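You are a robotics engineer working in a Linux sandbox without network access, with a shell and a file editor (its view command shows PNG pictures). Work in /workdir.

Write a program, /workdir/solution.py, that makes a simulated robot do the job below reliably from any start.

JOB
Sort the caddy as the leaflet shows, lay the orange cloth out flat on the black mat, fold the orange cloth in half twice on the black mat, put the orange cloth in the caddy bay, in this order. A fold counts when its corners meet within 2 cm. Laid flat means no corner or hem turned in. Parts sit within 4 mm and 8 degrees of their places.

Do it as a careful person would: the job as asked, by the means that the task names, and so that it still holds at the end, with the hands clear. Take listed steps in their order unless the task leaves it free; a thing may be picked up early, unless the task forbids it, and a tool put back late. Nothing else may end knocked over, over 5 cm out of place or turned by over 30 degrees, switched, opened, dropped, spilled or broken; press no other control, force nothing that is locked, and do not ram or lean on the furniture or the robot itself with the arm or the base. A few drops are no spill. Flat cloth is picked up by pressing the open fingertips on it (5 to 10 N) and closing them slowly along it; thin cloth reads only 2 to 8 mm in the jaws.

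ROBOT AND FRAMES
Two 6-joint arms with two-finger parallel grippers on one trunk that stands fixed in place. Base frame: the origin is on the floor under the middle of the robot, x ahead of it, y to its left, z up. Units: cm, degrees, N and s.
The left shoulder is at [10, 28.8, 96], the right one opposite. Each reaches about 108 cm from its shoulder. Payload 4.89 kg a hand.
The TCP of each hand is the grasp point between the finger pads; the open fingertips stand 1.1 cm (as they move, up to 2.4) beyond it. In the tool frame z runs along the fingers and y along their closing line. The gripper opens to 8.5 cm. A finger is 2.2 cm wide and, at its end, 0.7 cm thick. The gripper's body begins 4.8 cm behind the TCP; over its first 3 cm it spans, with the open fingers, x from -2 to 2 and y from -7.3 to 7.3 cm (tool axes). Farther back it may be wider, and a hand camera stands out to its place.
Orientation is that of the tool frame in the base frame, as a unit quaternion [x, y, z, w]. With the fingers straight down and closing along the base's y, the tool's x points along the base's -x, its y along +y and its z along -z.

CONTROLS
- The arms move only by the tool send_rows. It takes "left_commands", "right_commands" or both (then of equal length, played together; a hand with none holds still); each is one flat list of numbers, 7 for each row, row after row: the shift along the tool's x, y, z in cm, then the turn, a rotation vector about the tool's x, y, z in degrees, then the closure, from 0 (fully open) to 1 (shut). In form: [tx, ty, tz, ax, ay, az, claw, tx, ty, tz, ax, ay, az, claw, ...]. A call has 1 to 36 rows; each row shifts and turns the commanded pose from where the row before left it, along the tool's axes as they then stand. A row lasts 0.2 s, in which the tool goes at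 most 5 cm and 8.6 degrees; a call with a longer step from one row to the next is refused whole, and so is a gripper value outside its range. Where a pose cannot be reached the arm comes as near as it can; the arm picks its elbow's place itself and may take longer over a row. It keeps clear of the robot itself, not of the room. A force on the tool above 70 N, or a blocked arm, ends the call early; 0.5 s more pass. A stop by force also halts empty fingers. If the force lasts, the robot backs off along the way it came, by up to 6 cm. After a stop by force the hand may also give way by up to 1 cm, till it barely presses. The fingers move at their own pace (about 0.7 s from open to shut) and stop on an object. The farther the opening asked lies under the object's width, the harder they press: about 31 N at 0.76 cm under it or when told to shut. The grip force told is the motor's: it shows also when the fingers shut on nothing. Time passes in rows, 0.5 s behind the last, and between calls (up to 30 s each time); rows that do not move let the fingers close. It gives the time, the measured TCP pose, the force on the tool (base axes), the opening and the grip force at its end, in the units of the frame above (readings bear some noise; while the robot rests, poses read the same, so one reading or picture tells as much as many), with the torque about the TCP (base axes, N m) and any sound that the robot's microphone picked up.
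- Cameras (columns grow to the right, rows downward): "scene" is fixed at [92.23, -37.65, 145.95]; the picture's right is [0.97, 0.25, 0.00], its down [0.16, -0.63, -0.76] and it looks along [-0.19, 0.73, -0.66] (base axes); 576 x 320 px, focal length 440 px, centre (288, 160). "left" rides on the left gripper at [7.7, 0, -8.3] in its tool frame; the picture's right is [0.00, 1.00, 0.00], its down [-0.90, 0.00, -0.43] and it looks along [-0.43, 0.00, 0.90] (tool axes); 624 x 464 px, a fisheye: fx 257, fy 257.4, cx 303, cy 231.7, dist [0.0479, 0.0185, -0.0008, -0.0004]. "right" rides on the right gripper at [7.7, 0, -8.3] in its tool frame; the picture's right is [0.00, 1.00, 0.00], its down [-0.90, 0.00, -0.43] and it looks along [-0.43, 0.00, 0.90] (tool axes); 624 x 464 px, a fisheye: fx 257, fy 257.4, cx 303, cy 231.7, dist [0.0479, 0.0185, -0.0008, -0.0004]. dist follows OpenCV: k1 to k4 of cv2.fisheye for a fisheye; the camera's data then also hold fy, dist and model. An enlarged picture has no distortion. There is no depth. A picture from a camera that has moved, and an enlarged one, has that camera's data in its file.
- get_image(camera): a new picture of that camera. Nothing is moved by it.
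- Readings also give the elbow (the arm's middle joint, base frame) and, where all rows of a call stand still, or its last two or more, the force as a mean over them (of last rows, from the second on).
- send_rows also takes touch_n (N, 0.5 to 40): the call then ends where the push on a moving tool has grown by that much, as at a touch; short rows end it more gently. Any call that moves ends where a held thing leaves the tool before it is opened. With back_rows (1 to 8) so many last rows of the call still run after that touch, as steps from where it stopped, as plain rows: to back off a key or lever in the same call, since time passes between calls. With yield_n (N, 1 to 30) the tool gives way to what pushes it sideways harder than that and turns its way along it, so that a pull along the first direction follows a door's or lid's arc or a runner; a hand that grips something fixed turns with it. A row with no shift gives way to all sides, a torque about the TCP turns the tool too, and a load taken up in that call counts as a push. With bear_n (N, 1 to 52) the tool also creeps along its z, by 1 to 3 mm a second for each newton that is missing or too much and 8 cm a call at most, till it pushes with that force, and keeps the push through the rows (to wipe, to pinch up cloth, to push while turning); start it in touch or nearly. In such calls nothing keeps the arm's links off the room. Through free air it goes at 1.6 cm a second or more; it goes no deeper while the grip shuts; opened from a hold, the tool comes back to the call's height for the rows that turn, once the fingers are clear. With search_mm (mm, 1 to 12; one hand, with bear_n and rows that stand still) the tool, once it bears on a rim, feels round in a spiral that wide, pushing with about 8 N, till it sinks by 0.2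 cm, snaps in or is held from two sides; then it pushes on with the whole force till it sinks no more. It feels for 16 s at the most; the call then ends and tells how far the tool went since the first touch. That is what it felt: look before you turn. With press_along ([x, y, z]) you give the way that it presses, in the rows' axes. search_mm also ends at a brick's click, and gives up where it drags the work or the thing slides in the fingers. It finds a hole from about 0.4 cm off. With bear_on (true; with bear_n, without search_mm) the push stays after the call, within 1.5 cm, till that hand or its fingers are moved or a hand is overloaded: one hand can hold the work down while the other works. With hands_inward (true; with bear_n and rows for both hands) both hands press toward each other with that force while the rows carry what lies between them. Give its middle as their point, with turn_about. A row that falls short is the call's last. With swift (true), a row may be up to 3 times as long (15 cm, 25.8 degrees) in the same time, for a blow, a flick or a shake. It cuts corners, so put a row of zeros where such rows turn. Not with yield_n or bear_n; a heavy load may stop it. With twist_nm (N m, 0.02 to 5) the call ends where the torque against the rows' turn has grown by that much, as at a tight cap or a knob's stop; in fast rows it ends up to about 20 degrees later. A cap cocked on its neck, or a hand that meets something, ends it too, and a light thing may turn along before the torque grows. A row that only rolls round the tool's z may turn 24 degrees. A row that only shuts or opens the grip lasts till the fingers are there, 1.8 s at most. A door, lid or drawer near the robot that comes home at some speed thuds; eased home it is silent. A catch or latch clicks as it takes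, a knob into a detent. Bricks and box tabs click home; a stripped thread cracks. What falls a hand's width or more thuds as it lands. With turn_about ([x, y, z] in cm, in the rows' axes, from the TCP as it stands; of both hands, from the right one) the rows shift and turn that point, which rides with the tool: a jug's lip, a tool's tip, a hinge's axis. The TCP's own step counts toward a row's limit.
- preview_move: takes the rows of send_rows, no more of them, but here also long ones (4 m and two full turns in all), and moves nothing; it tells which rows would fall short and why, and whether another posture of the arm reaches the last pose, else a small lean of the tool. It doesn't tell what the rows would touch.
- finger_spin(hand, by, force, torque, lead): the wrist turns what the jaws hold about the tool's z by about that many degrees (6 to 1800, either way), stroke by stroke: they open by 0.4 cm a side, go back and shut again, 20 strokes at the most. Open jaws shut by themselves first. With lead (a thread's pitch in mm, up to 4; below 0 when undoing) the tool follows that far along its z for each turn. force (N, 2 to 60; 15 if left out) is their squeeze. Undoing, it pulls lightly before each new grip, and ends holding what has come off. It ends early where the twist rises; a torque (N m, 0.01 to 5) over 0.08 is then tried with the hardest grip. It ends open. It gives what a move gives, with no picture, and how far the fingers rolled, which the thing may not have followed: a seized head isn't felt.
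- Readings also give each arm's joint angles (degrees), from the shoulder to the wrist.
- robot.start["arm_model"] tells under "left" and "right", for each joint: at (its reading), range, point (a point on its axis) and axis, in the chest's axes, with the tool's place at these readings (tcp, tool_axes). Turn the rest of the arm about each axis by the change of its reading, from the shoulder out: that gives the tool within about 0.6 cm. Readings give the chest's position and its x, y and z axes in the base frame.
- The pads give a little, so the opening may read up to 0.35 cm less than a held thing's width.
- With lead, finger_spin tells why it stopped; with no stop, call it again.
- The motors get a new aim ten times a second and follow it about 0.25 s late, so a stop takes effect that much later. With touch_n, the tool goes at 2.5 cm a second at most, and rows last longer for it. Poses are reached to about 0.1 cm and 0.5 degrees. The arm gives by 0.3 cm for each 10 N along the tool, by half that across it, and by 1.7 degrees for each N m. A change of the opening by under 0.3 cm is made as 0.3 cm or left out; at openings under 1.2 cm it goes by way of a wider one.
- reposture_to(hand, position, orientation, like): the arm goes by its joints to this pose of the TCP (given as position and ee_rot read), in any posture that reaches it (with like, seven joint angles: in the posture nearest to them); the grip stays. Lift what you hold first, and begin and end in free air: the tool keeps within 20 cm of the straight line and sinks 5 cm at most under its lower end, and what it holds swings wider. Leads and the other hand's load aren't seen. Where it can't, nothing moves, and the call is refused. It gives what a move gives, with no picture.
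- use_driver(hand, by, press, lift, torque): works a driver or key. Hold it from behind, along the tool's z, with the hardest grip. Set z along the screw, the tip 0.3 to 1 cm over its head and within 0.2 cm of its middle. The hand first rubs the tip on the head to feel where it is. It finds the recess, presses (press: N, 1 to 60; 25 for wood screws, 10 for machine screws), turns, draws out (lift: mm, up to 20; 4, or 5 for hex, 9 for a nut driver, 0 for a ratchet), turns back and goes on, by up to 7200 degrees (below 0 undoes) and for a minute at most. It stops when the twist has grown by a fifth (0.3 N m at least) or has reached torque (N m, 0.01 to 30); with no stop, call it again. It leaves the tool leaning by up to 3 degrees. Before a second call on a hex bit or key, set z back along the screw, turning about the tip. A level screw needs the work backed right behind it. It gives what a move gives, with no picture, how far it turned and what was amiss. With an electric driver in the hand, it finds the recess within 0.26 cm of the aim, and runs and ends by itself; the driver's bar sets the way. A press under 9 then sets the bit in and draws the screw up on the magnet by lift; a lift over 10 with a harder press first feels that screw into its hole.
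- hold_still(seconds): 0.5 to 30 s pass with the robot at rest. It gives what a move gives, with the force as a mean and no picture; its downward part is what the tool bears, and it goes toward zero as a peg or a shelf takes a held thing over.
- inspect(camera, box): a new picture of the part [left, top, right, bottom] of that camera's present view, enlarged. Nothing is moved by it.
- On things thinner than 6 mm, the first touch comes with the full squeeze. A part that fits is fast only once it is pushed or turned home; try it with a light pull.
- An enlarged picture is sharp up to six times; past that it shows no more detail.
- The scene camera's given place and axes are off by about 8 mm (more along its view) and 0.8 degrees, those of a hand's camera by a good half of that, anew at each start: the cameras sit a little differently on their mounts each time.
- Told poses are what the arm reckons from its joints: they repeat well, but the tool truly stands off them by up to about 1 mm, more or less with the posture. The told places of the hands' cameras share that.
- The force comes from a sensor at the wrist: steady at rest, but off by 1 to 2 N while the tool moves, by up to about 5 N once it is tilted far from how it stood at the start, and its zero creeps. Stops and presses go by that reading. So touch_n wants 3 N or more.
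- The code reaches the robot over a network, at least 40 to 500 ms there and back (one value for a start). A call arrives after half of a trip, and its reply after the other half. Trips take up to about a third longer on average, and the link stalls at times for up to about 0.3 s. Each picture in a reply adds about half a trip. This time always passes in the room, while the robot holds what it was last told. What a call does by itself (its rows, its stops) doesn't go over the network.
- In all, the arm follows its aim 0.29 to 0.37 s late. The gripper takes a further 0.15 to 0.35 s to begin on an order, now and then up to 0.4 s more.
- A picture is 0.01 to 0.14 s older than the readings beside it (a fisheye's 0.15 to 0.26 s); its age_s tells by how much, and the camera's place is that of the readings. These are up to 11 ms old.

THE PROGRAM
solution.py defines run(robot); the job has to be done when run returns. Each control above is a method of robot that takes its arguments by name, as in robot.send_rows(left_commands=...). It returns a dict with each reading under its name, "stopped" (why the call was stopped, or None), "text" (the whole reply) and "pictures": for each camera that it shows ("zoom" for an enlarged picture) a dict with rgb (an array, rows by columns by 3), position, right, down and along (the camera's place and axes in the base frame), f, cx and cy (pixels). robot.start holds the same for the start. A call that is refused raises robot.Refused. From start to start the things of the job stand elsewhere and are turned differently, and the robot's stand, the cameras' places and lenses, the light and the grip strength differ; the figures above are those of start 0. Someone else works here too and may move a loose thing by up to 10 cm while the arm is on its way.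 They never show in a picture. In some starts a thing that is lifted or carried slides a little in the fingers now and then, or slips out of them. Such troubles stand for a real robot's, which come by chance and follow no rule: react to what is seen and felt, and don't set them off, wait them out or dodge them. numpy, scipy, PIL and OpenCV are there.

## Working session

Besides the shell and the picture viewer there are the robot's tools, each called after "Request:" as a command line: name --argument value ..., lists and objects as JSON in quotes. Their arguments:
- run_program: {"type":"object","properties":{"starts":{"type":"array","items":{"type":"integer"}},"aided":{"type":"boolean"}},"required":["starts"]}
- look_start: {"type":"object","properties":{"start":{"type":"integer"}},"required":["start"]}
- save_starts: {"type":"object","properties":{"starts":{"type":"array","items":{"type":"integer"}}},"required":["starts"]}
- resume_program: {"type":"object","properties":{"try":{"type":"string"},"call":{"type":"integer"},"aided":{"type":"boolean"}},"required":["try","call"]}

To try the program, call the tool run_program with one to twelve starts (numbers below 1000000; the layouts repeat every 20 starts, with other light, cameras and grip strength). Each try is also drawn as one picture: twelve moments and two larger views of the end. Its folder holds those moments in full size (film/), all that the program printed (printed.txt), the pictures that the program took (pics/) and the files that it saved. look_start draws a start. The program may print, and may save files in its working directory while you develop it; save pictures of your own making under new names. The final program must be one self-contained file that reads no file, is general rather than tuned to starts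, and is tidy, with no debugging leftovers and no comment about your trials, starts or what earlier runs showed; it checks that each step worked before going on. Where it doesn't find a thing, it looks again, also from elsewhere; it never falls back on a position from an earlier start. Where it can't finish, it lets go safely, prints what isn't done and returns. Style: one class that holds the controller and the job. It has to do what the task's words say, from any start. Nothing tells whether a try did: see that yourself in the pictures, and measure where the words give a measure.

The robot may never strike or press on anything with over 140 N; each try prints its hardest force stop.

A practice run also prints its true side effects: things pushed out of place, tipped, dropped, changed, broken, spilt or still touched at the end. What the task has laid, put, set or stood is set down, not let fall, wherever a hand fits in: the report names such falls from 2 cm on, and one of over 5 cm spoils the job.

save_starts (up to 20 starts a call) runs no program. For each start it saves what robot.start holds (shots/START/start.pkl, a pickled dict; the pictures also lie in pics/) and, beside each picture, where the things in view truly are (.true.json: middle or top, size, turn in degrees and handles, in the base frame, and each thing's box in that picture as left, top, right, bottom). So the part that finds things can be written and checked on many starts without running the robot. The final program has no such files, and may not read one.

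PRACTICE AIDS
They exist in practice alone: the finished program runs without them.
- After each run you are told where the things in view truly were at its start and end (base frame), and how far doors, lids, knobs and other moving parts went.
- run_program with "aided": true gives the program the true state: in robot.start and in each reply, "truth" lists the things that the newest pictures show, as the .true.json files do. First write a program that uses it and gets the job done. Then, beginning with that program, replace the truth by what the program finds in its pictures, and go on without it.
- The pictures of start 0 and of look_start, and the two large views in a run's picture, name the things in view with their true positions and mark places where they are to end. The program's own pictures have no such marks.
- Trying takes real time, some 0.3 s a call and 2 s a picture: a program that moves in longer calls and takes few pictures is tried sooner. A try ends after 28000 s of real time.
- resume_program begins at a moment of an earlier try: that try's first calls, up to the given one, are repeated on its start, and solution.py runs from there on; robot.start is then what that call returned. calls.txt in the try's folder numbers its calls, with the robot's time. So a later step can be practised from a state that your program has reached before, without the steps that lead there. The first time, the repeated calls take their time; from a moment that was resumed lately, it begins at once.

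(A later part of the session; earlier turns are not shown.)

View /workdir/v/m.png

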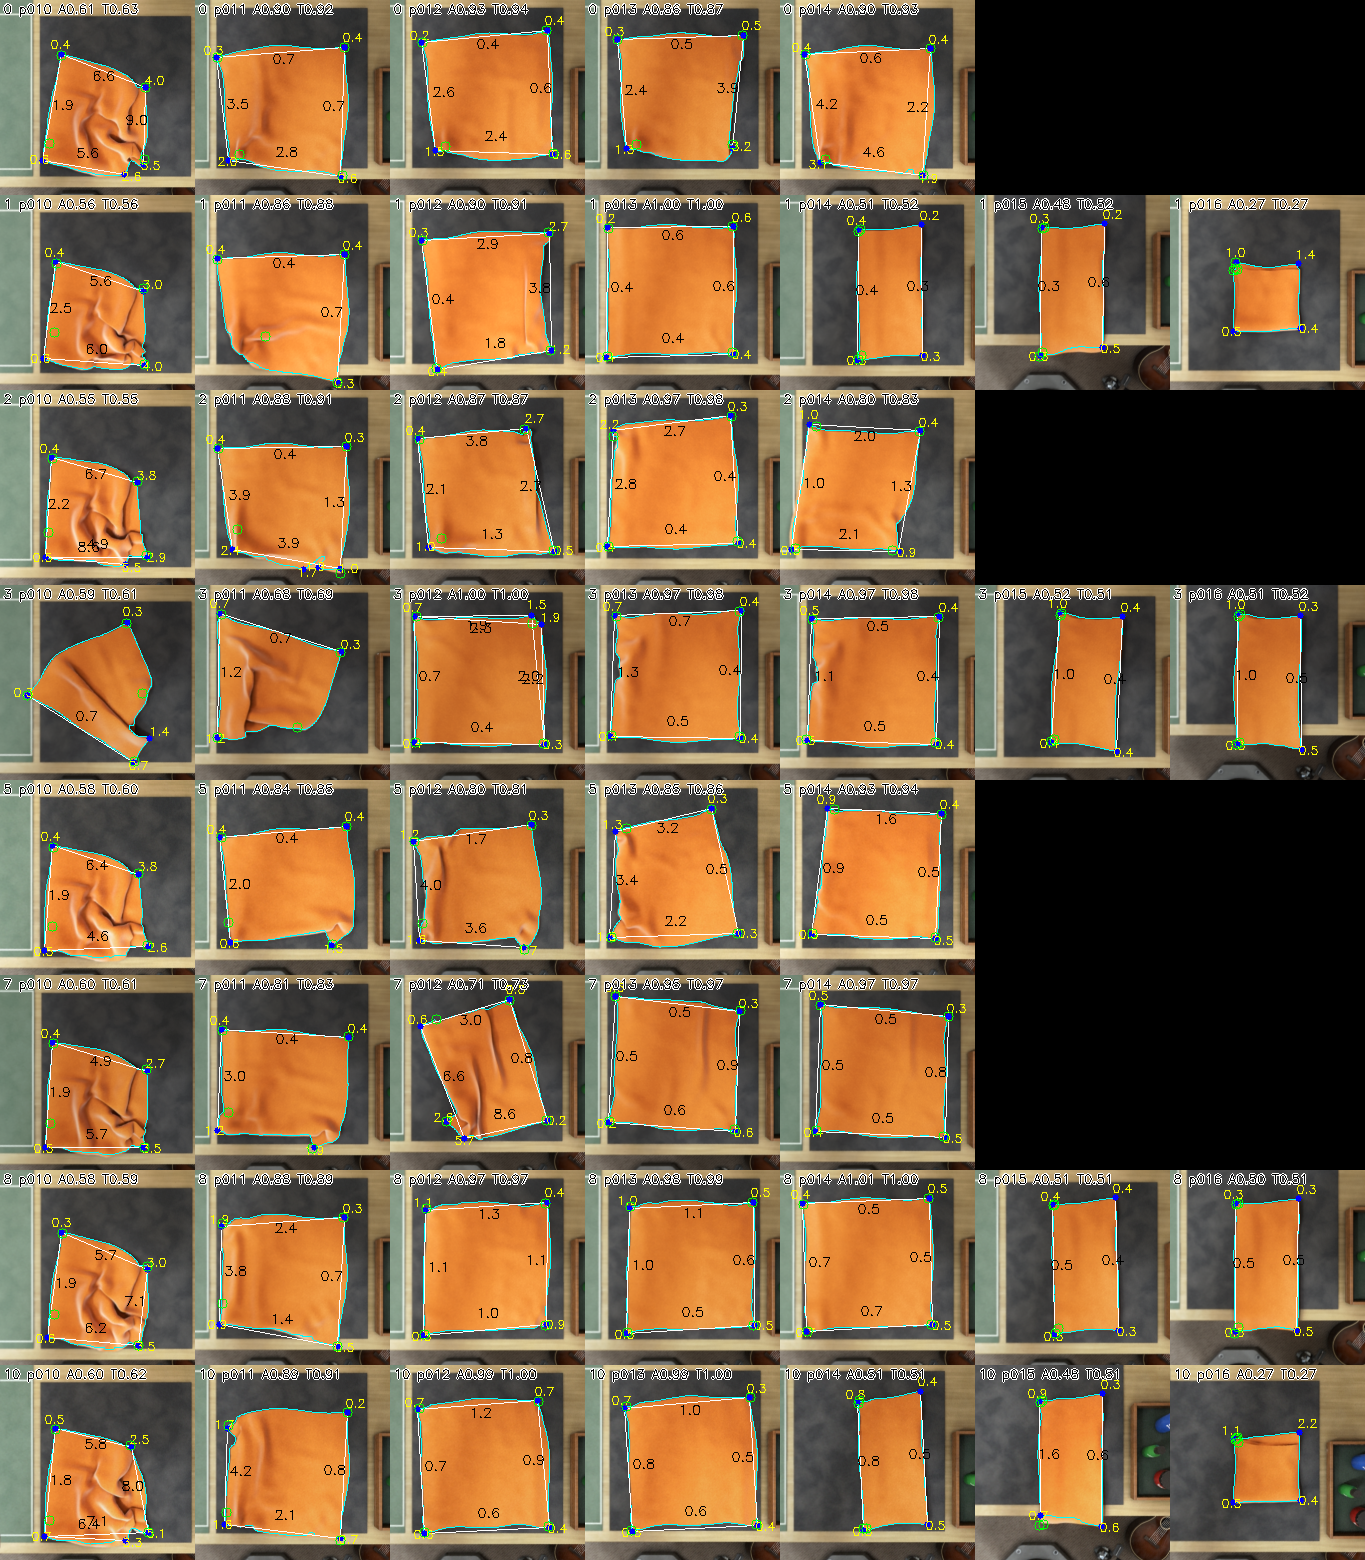

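```bash
cd /workdir; ls; ls src; wc -l src/*; cat mk.sh; cat src/00_head.py src/10_geom.py
```

```text
__pycache__
dev
mk.sh
pics
runs
shots
solution.py
src
start0
v
00_head.py
10_geom.py
20_clothsee.py
30_ctrl.py
40_survey.py
50_sort.py
60_cloth.py
dbg.py
   45 src/00_head.py
  229 src/10_geom.py
   93 src/20_clothsee.py
  181 src/30_ctrl.py
   51 src/40_survey.py
  174 src/50_sort.py
  248 src/60_cloth.py
   35 src/dbg.py
 1056 total
cat /workdir/src/[0-9]*.py /workdir/src/dbg.py $1 > /workdir/solution.py; python3 -m py_compile /workdir/solution.py; date
"""Sorts the care-kit caddy, then lays out, folds and stows the orange cloth.

Once the black mat is found, all places are in the mat's frame: the origin in the middle
of its top, x to the right along the table's edge, y away from the robot, z up. Lengths
are in cm and angles in degrees.
"""
import itertools
from collections import namedtuple

import cv2
import numpy as np
from scipy import ndimage, optimize
from scipy.spatial.transform import Rotation

X, Y, Z = np.eye(3)
HANDS = ('left', 'right')
FULL_OPENING = 8.53

MAT_SIZE = (33.0, 35.0)
BAY_SIZE = (18.8, 18.8)
BAY_FLOOR = 0.5
CADDY_TOP = 2.4
BLOCK_LENGTH = 12.0
HOLE_DEPTH = 2.0
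HOLE_PLAY = 0.2
CLOTH_SIDE = 27.7

View = namedtuple('View', 'rgb origin axes focal centre dist')
Cloth = namedtuple('Cloth', 'edge middle area corners crease')
Box = namedtuple('Box', 'middle along width length bulge')
Hold = namedtuple('Hold', 'spots way spacing')
Corner = namedtuple('Corner', 'place inward angle flaw index')
# size: (diameter,) or (length, width); rim: the height at which that outline shows from above.
Part = namedtuple('Part', 'name size height rim hue saturation brightness')

# In the leaflet's order. The leaflet gives each part the hole of its own shape.
PARTS = (
    Part('yellow bottle', (2.7,), 7.8, 5.5, (36, 62), (0.68, 1.0), 70),
    Part('blue bottle', (3.2,), 8.8, 6.3, (205, 240), (0.42, 1.0), 50),
    Part('white bottle', (1.9,), 5.8, 3.8, (0, 360), (0.0, 0.24), 125),
    Part('green bottle', (2.3,), 6.8, 4.5, (95, 150), (0.42, 1.0), 45),
    Part('red pot', (3.8,), 3.6, 3.5, (345, 372), (0.55, 1.0), 35),
    Part('pink eraser', (3.0, 1.5), 4.0, 3.8, (320, 358), (0.2, 0.55), 110),
    Part('purple eraser', (3.6, 1.8), 4.0, 3.8, (255, 300), (0.35, 1.0), 55),
)


# ---------------------------------------------------------------- geometry

def unit(vector):
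    return vector / np.linalg.norm(vector, axis=-1, keepdims=True)


def level(vector):
    """The vector without its upward part."""
    return np.asarray(vector, float) * [1, 1, 0]


def span(vector):
    """Length of the vector as seen from above."""
    return np.linalg.norm(np.asarray(vector)[..., :2], axis=-1)


def heading(vector):
    return np.degrees(np.arctan2(vector[1], vector[0]))


def wrap(angle, period=360):
    return (angle + period / 2) % period - period / 2


def spin(angle):
    """Turn about the upright."""
    return Rotation.from_euler('z', angle, degrees=True).as_matrix()


def attitude(yaw, pitch=0.0, roll=0.0):
    """Tool axes: fingers down and closing across yaw, swung along it by pitch, across by roll."""
    swing = Rotation.from_euler('ZYX', [yaw, -pitch, roll], degrees=True).as_matrix()
    return swing @ np.diag([-1.0, 1.0, -1.0])


def finger_length(opening):
    """How far the fingertips stand beyond the TCP."""
    return np.sqrt(5.75 ** 2 - (3.7 - (FULL_OPENING - opening) / 2) ** 2) - 3.3


def tcp_over(tip, axes, opening=0.0):
    """The TCP that puts the fingertips' middle over tip and their lowest edge at its height."""
    rise = 1.1 * abs(axes[2, 0]) + (opening / 2 + 0.7) * abs(axes[2, 1])
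    return tip - axes[:, 2] * finger_length(opening) + rise * Z


def outside(points, middle, yaw, size):
    """How far points lie outside a circle or rectangle, as seen from above."""
    offset = (points - middle) @ spin(yaw)
    if len(size) == 1:
        return span(offset) - size[0] / 2
    return (np.abs(offset[..., :2]) - np.array(size) / 2).max(-1)


def hand_shape(opening):
    """Points on the fingers, the gripper's body and the camera, in the tool's frame."""
    fingers = [(x, side * (opening / 2 + share * (0.8 + 0.46 * back)), finger_length(opening) - back)
               for back in np.linspace(0, 5.1, 9) for x in (-1.2, 0, 1.2)
               for share in (0, 0.5, 1) for side in (-1, 1)]
    body = itertools.product((-2, 0, 2), np.linspace(-1, 1, 11) * (4.5 + opening / 3), (-4.8, -7.8))
    camera = itertools.product((4, 7, 10), (-2.5, 0, 2.5), (-6, -10))
    return np.array([*fingers, *body, *camera])


def outline(size, count=96):
    """Points and normals round a circle (diameter,) or a rectangle (length, width)."""
    if len(size) == 1:
        angles = np.linspace(0, 2 * np.pi, count, endpoint=False)
        normals = np.c_[np.cos(angles), np.sin(angles), 0 * angles]
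        return normals * size[0] / 2, normals
    half = np.r_[size, 0] / 2
    normals = np.repeat([X, Y, -X, -Y], count // 4, axis=0)
    along = np.tile(np.linspace(-0.92, 0.92, count // 4), 4)[:, None]
    return (normals + np.cross(Z, normals) * along) * half, normals


# ---------------------------------------------------------------- pictures

def bend(view, angle):
    """Distance from the picture's centre, in focal lengths, of a ray this far off the axis."""
    if view.dist is None:
        return np.tan(np.minimum(angle, 1.5))
    return angle * np.polyval([*view.dist[::-1], 1], angle ** 2)


def project(view, points):
    local = (points - view.origin) @ view.axes
    radius = span(local) + 1e-9
    scale = bend(view, np.arctan2(radius, local[..., 2])) / radius
    return local[..., :2] * scale[..., None] * view.focal + view.centre


def rays(view, pixels):
    offset = (np.asarray(pixels, float) - view.centre) / view.focal
    radius = span(offset) + 1e-9
    table = np.linspace(0, 1.45, 2000)
    angle = np.interp(radius, bend(view, table), table)
    across = offset * (np.sin(angle) / radius)[..., None]
    return np.concatenate([across, np.cos(angle)[..., None]], -1) @ view.axes.T


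def on_plane(view, pixels, height):
    """Where the pixels' rays meet a level plane."""
    way = rays(view, pixels)
    return view.origin + way * ((height - view.origin[2]) / way[..., 2])[..., None]


def plan(view, centre, reach, scale):
    """The view redrawn on the level plane through centre, and the place of each pixel."""
    steps = np.arange(-round(reach * scale), round(reach * scale) + 1) / scale
    xs, ys = np.meshgrid(steps, steps)
    places = centre + np.dstack([xs, ys, 0 * xs])
    pixels = project(view, places).astype(np.float32)
    shrink = view.focal[0] / np.linalg.norm(centre - view.origin) / scale
    rgb = cv2.GaussianBlur(view.rgb, (0, 0), shrink / 2) if shrink > 1.3 else view.rgb
    return cv2.remap(rgb, pixels[..., 0], pixels[..., 1], cv2.INTER_LINEAR), places


def edge_field(rgb, floor):
    """Edges as complex numbers: twice the normal's angle, and a strength that saturates."""
    logs = cv2.GaussianBlur(np.log(rgb + np.float32(15)), (0, 0), 1.0)
    slope = cv2.Sobel(logs, -1, 1, 0) / 8 + 1j * cv2.Sobel(logs, -1, 0, 1) / 8
    field = (slope ** 2).mean(2)
    strength = np.sqrt(np.abs(field)) + 1e-9
    return field / strength / (strength + floor) * ndimage.minimum_filter(rgb.any(2), 7)


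def match_outline(view, centre, size, reach, scale, yaws=(0.0,), allowed=None, floor=0.02):
    """Best fit of a level outline within reach of centre: its middle, yaw and score (0 to 1).

    allowed(rgb, places) may tell where the middle can lie.
    """
    rim = np.linalg.norm(size) / 2 + 4 / scale
    rgb, places = plan(view, centre, reach + rim, scale)
    field = edge_field(rgb, floor)
    free = span(places - centre) <= reach
    if allowed is not None:
        free &= allowed(rgb, places)
    points, normals = outline(size)
    mid = int(rim * scale)

    def turned(yaw):
        turn = spin(yaw).T
        return (points @ turn)[:, 1::-1] * scale, (normals @ turn @ [1, -1j, 0]) ** 2 / len(points)

    best = (-np.inf, 0, 0, 0)
    for yaw in yaws:
        cells, weights = turned(yaw)
        kernel = np.zeros((2 * mid + 1,) * 2, complex)
        np.add.at(kernel, tuple(np.round(cells + mid).astype(int).T), weights)
        score = cv2.filter2D(field.real, -1, kernel.real) - cv2.filter2D(field.imag, -1, kernel.imag)
        score = np.where(free, score, -1)
        best = max(best, (score.max(), *np.unravel_index(score.argmax(), score.shape), yaw))
    if best[0] <= 0:
        return centre, 0.0, 0.0

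    def misfit(guess):
        cells, weights = turned(guess[2])
        return -(ndimage.map_coordinates(field, (cells + guess[:2]).T, order=1) @ weights).real

    start = np.array(best[1:], float)
    fit = optimize.minimize(misfit, start, method='Nelder-Mead', options={
        'initial_simplex': np.vstack([start, start + np.eye(3)]), 'xatol': 0.03, 'fatol': 1e-3})
    row, column, yaw = fit.x
    return places[0, 0] + np.array([column, row, 0]) / scale, yaw * (len(size) > 1), -fit.fun


def remount(view, error):
    """The view with its camera shifted by error[:3] and turned by error[3:], in its own axes."""
    turn = Rotation.from_rotvec(error[3:], degrees=True).as_matrix()
    return view._replace(origin=view.origin + view.axes @ error[:3], axes=view.axes @ turn)


def has_colour(rgb, part):
    hue, saturation, brightness = cv2.split(cv2.cvtColor(cv2.blur(rgb, (3, 3)).astype(np.float32), cv2.COLOR_RGB2HSV))
    return (((hue - part.hue[0]) % 360 <= part.hue[1] - part.hue[0]) & (brightness >= part.brightness)
            & (saturation >= part.saturation[0]) & (saturation <= part.saturation[1]))


def largest_patch(mask):
    labels, count = ndimage.label(mask)
    return labels == 1 + np.bincount(labels.ravel(), minlength=2)[1:].argmax()


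def is_black(rgb, places):
    """Where a plan at one pixel a cm is black far and wide."""
    dark = (rgb.max(2) < 110) & (np.ptp(rgb, axis=2) < 25) & rgb.any(2)
    return ndimage.uniform_filter(dark.astype(float), 20) > 0.85


def trace_edge(view, points, normals, reach):
    """The sharpest step from dark to light along each normal: its place, and whether it is clear."""
    offsets = np.arange(-reach, reach, 0.03)
    pixels = project(view, points[:, None] + normals[:, None] * offsets[:, None]).astype(np.float32)
    red = cv2.remap(view.rgb[..., 0].astype(np.float32), pixels[..., 0], pixels[..., 1], cv2.INTER_LINEAR)
    rise = ndimage.gaussian_filter1d(red, 3, axis=1, order=1)
    peak = (rise / ndimage.uniform_filter1d(red + 10, 15, axis=1)).argmax(1)
    near = np.abs(np.arange(len(offsets)) - peak[:, None]) < 8
    rise *= near
    weights = np.maximum(rise - 0.5 * rise.max(1, keepdims=True), 0) + 1e-9
    found = points + normals * (weights @ offsets / weights.sum(1))[:, None]
    return found, (rise.max(1) > 3) & ((red + ~near).min(1) > 0)


def fit_mat(views):
    """Fits the mat's edges in all views: the camera's error on its mount, the mat's middle and yaw."""
    normals = outline(MAT_SIZE)[1]
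    guess = np.r_[np.zeros(10), MAT_SIZE]

    def misfit(guess, traces):
        gaps = []
        for view, (pixels, clear) in zip(views, traces):
            points = (on_plane(remount(view, guess[:6]), pixels, guess[8]) - guess[6:9]) @ spin(guess[9])
            gaps.append(((points - outline(guess[10:])[0]) * normals).sum(1)[clear])
        return np.concatenate([*gaps, 0.02 * guess[:6]])

    for reach, tolerance in ((1.7, 0.4), (1.0, 0.1), (0.6, 0.03)):
        traces = []
        for view in views:
            moved, turn = remount(view, guess[:6]), spin(guess[9]).T
            found, clear = trace_edge(moved, outline(guess[10:])[0] @ turn + guess[6:9], normals @ turn, reach)
            traces.append((project(moved, found), clear))
        fit = optimize.least_squares(misfit, guess, loss='cauchy', f_scale=tolerance, args=(traces,))
        guess = fit.x
    if len(fit.fun) < 150 or np.median(np.abs(fit.fun)) > 0.08:
        raise RuntimeError('the edges of the black mat were not seen clearly')
    return guess[:6], guess[6:9], guess[9]
```

```bash
cd /workdir; cat src/20_clothsee.py src/30_ctrl.py
```

```text
# ---------------------------------------------------------------- reading the cloth

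def cloth_mask(rgb, places):
    """The orange patch. Its pale sheen counts too, but only over the mat, where no wood is."""
    red, green, blue = cv2.split(cv2.blur(rgb, (3, 3)) + np.float32(4))
    vivid = (red > 2.5 * blue) & (red > 1.15 * green) & (green > 1.5 * blue) & (red > 90)
    pale = (red > 1.5 * blue) & (red > 1.12 * green) & (red > 110) & (outside(places, 0, 0, MAT_SIZE) < -0.3)
    core = largest_patch(ndimage.binary_opening(vivid, iterations=3))
    mask = ndimage.binary_propagation(core, mask=ndimage.binary_opening(vivid | pale))
    closed = cv2.morphologyEx(mask.astype(np.uint8), cv2.MORPH_CLOSE, np.ones((5, 5), np.uint8))
    return ndimage.binary_fill_holes(closed)


def fit_line(points):
    """A point on the line through the points, its direction from first to last, and their scatter."""
    middle = points.mean(0)
    _, spread, ways = np.linalg.svd(points - middle, full_matrices=False)
    return middle, ways[0] * np.sign(ways[0] @ (points[-1] - points[0])), spread[1] / np.sqrt(len(points))


def read_cloth(view, centre):
    """The cloth's edge (anticlockwise, a point every 2 mm) and the corners on it, or None."""
    scale = 8
    rgb, places = plan(view, centre, 32, scale)
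    mask = cloth_mask(rgb, places)
    if mask.sum() < 60 * scale ** 2:
        return None
    cells = max(cv2.findContours(mask.astype(np.uint8), cv2.RETR_EXTERNAL, cv2.CHAIN_APPROX_NONE)[0], key=len)
    cells = cells[::int(np.sign(cv2.contourArea(cells, oriented=True))), 0]
    ring = ndimage.gaussian_filter1d(places[cells[:, 1], cells[:, 0]], 1.2, axis=0, mode='wrap')
    walked = np.cumsum(span(ring - np.roll(ring, 1, 0)))
    edge = np.column_stack([np.interp(np.arange(0, walked[-1], 0.2), walked, line, period=walked[-1])
                            for line in ring.T])

    shade = np.log(rgb[..., 1:].sum(2) + 10.0)
    creases = np.abs(ndimage.gaussian_laplace(shade, 0.22 * scale)) * scale ** 2
    inner = ndimage.binary_erosion(mask, iterations=round(0.7 * scale))
    ahead, behind = np.roll(edge, -8, 0) - edge, edge - np.roll(edge, 8, 0)
    turning = wrap(heading(ahead.T) - heading(behind.T))
    corners = []
    for index in np.flatnonzero((turning > 42) & (turning == ndimage.maximum_filter1d(turning, 15, mode='wrap'))):
        (a, into, first), (b, out, second) = (fit_line(edge.take(index + steps, 0, mode='wrap'))
                                              for steps in (np.arange(-17, -2), np.arange(3, 18)))
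        angle = 180 - wrap(heading(out) - heading(into))
        if not 35 < angle < 140:
            continue
        place, inward = a + into * np.cross(b - a, out)[2] / np.cross(into, out)[2], unit(out - into)
        zone = inner & (span(places - place - 3.2 * inward) < 3.2)
        rough = np.sqrt(np.mean(creases[zone] ** 2)) if zone.any() else 2.0
        blunt = span(place - edge[index])
        flaw = rough + 4 * (first + second) + max(0, abs(angle - 88) - 12) / 30 + max(0, blunt - 0.35)
        corners.append(Corner(place if blunt < 0.7 else edge[index], inward, angle, flaw, index))
    field = ndimage.binary_erosion(inner, iterations=round(1.6 * scale))
    crease = np.percentile(creases[field], 99) if field.any() else np.inf
    return Cloth(edge, places[mask].mean(0), mask.sum() / scale ** 2, corners, crease)


def find_hems(cloth):
    """Pairs of corners, anticlockwise, that a whole hem joins, each after its flaw; the best first."""
    hems = []
    for a, b in itertools.permutations(cloth.corners, 2):
        between = np.roll(cloth.edge, -a.index, 0)[:(b.index - a.index) % len(cloth.edge)]
        along, length = unit(b.place - a.place), span(b.place - a.place)
        bow = np.abs(np.cross(between - a.place, along)[:, 2]).max()
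        if 0.6 * CLOTH_SIDE < length < CLOTH_SIDE + 1.8 and bow < 2.5:
            hems.append((max(a.flaw, b.flaw) + max(0, CLOTH_SIDE - 0.7 - length) / 3 + max(0, bow - 1) / 2, a, b))
    return sorted(hems, key=lambda hem: hem[0])


def find_square(cloth):
    """The four corners, anticlockwise from the near left one, if none is turned in; else None."""
    corners = [corner for corner in cloth.corners if corner.flaw < 1.1]
    if len(corners) != 4 or cloth.area < 0.8 * CLOTH_SIDE ** 2:
        return None
    return sorted(corners, key=lambda corner: heading(corner.place - cloth.middle))


def fit_box(cloth):
    """The rectangle that a folded cloth fills, and how far its edge strays out of or into it."""
    yaw = wrap(cv2.minAreaRect(cloth.edge[:, :2].astype(np.float32))[2], 90)
    offsets = ((cloth.edge - cloth.middle) @ spin(yaw))[:, :2]
    half = np.abs(offsets).max(0)
    sides = np.array([[np.median(offsets[(sign * offsets[:, k] > 0) & (np.abs(offsets[:, 1 - k]) < 0.7 * half[1 - k]), k])
                       for k in (0, 1)] for sign in (-1, 1)])
    middle, size = level(cloth.middle) + spin(yaw) @ np.r_[sides.mean(0), 0], sides[1] - sides[0]
    return Box(middle, spin(yaw) @ Y, *size, np.abs(outside(cloth.edge, middle, yaw, size)).max())


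def box_corner(cloth, box, side, end):
    """The point of the cloth's edge that reaches farthest into one corner of its box."""
    return cloth.edge[(cloth.edge @ (side * np.cross(box.along, Z) + end * box.along)).argmax()]


class Job:
    """The robot's controller and the job that it does."""

    def __init__(self, robot):
        self.robot = robot
        self.state = robot.start
        self.arms = robot.start['arm_model']
        self.origin, self.axes = np.zeros(3), np.eye(3)
        self.asked = {hand: self.opening(hand) for hand in HANDS}
        self.mount_error = np.zeros(6)
        self.gains = np.ones(3)
        self.scene_picture = robot.start['pictures']['scene']
        position, axes = self.pose()
        eye = self.to_view(robot.start['pictures']['left'])
        self.eye = eye._replace(origin=(eye.origin - position) @ axes, axes=axes.T @ eye.axes)
        self.table_edge = None
        self.bay = None
        self.bay_yaw = None
        self.holes = {}
        self.places = {}
        self.cloth_place = None

    # ------------------------------------------------------------ readings

    def local(self, point):
        return (np.asarray(point, float) - self.origin) @ self.axes

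    def pose(self, hand='left'):
        axes = Rotation.from_quat(self.state[hand + '_ee_rot']).as_matrix()
        return self.local(self.state[hand + '_position']), self.axes.T @ axes

    def opening(self, hand='left'):
        return self.state[hand + '_opening']

    def joints(self, hand, position, axes):
        """Joint angles that reach a pose with the elbow still bent, or None."""
        arm = self.arms[hand]
        used = np.linalg.norm(arm['axis'], axis=1) > 0.5
        rest, limits, points, pivots = (np.array(arm[key])[used] for key in ('at', 'range', 'point', 'axis'))
        chest = np.array(self.state['chest axes']) @ self.axes
        position, axes = chest @ (position - self.local(self.state['chest position'])), chest @ axes
        angles = rest.copy()
        for _ in range(40):
            turns = Rotation.from_rotvec(unit(pivots) * (angles - rest)[:, None], degrees=True).as_matrix()
            turn, shift, lines = np.eye(3), np.zeros(3), []
            for step, point, pivot in zip(turns, points, pivots):
                lines.append((turn @ point + shift, turn @ pivot))
                turn, shift = turn @ step, shift + turn @ (point - step @ point)
            tcp = turn @ arm['tcp'] + shift
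            twist = Rotation.from_matrix(axes @ np.array(arm['tool_axes']) @ turn.T).as_rotvec()
            miss = np.r_[position - tcp, 20 * twist]
            if np.linalg.norm(miss) < 0.05:
                angles[-1] = wrap(angles[-1])
                free = np.minimum(angles - limits[:, 0], limits[:, 1] - angles)
                return angles if free.min() > 5 and free[2] > 14 else None
            anchors, ways = np.moveaxis(lines, 1, 0)
            jacobian = np.vstack([np.cross(ways, tcp - anchors).T, 20 * ways.T])
            change = np.degrees(jacobian.T @ np.linalg.solve(jacobian @ jacobian.T + np.eye(6), miss))
            angles += change * min(1, 20 / np.abs(change).max())
        return None

    # ------------------------------------------------------------ motion

    def send(self, rows, **options):
        """Plays rows {hand: [(shift, turn, opening)]}; False if they were stopped."""
        for first in range(0, max(map(len, rows.values())), 36):
            commands = {
                hand + '_commands': [
                    float(number) for shift, turn, opening in listed[first:first + 36]
                    for number in (*shift, *turn, np.clip(1 - opening / FULL_OPENING, 0, 1))]
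                for hand, listed in rows.items()}
            self.state = self.robot.send_rows(**commands, **options)
            if self.state['stopped']:
                return False
        return True

    def move_hands(self, ways, step=4.0, turn=7.5, **options):
        """Takes hands together through ways {hand: [(position, axes[, opening])]} of one length."""
        poses = {hand: self.pose(hand) for hand in ways}
        rows = {hand: [] for hand in ways}
        for goals in zip(*ways.values()):
            legs = [(goal[0] - poses[hand][0],
                     Rotation.from_matrix(poses[hand][1].T @ goal[1]).as_rotvec(degrees=True))
                    for hand, goal in zip(ways, goals)]
            count = 1 + int(max(max(np.linalg.norm(shift) / step, np.linalg.norm(twist) / turn)
                                for shift, twist in legs))
            for hand, goal, (shift, twist) in zip(ways, goals, legs):
                if len(goal) > 2:
                    self.asked[hand] = goal[2]
                axes = poses[hand][1]
                for _ in range(count):
                    rows[hand].append((shift @ axes / count, twist / count, self.asked[hand]))
                    axes = axes @ Rotation.from_rotvec(twist / count, degrees=True).as_matrix()
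                poses[hand] = goal[:2]
        return self.send(rows, **options)

    def move(self, *way, hand='left', **options):
        return self.move_hands({hand: way}, **options)

    def shift(self, by, hands=('left',), **options):
        return self.move_hands({hand: [(self.pose(hand)[0] + by, self.pose(hand)[1])] for hand in hands},
                               **options)

    def grip(self, *openings, hands=('left',), **options):
        """Steps the fingers through the openings while the arms stand still."""
        self.asked.update(dict.fromkeys(hands, openings[-1]))
        return self.send({hand: [(0 * Z, 0 * Z, opening) for opening in openings] for hand in hands},
                         **options)

    def touch_down(self, depth, hand='left', force=3.0):
        """Lowers a hand by depth at most; True if it met something."""
        return not self.shift(-depth * Z, [hand], step=0.3, touch_n=force)

    def is_at(self, position, hand='left', within=0.8):
        return np.linalg.norm(self.pose(hand)[0] - position) < within

    def travel(self, position, axes, opening=None, hand='left', height=13.0):
        """Goes to a pose by way of a safe height, rolling the wrist the way round that is free."""
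        here, held = self.pose(hand)
        angles = self.joints(hand, position, axes)
        if angles is None:
            raise RuntimeError('a place is out of reach')
        upward = Z - Y / 4 * (hand == 'right')
        start, end = (point + max(0, height - point[2]) * upward for point in (here, position))
        opening = self.asked[hand] if opening is None else opening
        way = [(start, held)] if start[2] > here[2] + 0.5 else []
        roll = angles[-1] - self.state[hand + '_joint angles'][-1]
        if abs(roll) > 120:
            sense = np.dot(self.arms[hand]['axis'][-1], self.arms[hand]['tool_axes'][2])
            way.append(((start + end) / 2, held @ spin(sense * roll / 2), opening))
        self.move(*way, (end, axes, opening), (position, axes), hand=hand)
        if not self.is_at(position, hand):
            self.move((position, axes, opening), hand=hand, step=2)
        if not self.is_at(position, hand):
            log(position, self.pose(hand)[0], self.state['text'])
            raise RuntimeError('an arm did not reach its place')

    def park(self):
        """Takes the right hand back beside the trunk, clear of the left arm."""
        axes = self.axes.T @ attitude(20)
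        self.travel(self.local([48, -22, 100]), axes, hand='right', height=self.local([0, 0, 90])[2])

    # ------------------------------------------------------------ cameras

    def to_view(self, picture, error=np.zeros(6)):
        axes = Rotation.from_matrix(np.column_stack([picture[key] for key in ('right', 'down', 'along')]))
        view = View(picture['rgb'], self.local(picture['position']), self.axes.T @ axes.as_matrix(),
                    np.array([picture['f'], picture.get('fy', picture['f'])]),
                    np.array([picture['cx'], picture['cy']]),
                    picture['dist'] if picture.get('model') == 'fisheye' else None)
        return remount(view, error)

    def look(self, point, radius, camera='left'):
        """An enlarged view of the level square round point."""
        if camera == 'left':
            position, axes = self.pose()
            whole = self.eye._replace(origin=position + axes @ self.eye.origin, axes=axes @ self.eye.axes)
        else:
            whole = self.to_view(self.scene_picture)
        pixels = project(whole, point + outline((2 * radius, 2 * radius))[0])
        limit = np.array(whole.rgb.shape[1::-1])
        low = np.clip(pixels.min(0), 0, limit - 40)
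        high = np.clip(pixels.max(0), low + 40, limit)
        picture = self.robot.inspect(camera=camera, box=[int(v) for v in (*low, *high)])['pictures']['zoom']
        if camera != 'left':
            return self.to_view(picture)
        view = self.to_view(picture, self.mount_error)
        return view._replace(rgb=np.clip(view.rgb * self.gains, 0, 255).astype(np.uint8))

    def look_down(self, point, height, radius, yaw=180.0, pitch=-26):
        """Puts the left camera at a height straight over point and looks at it."""
        for pitch, back in ((pitch, 0), (-18, 0), (-26, 0), (-33, 0), (-33, 3), (-33, 6), (-33, 10)):
            axes = attitude(yaw, pitch)
            position = level(point) + height * Z - axes @ remount(self.eye, self.mount_error).origin - back * X
            if self.joints('left', position, axes) is not None:
                break
        self.travel(position, axes, FULL_OPENING)
        self.grip(FULL_OPENING)
        return self.look(point, radius)
```

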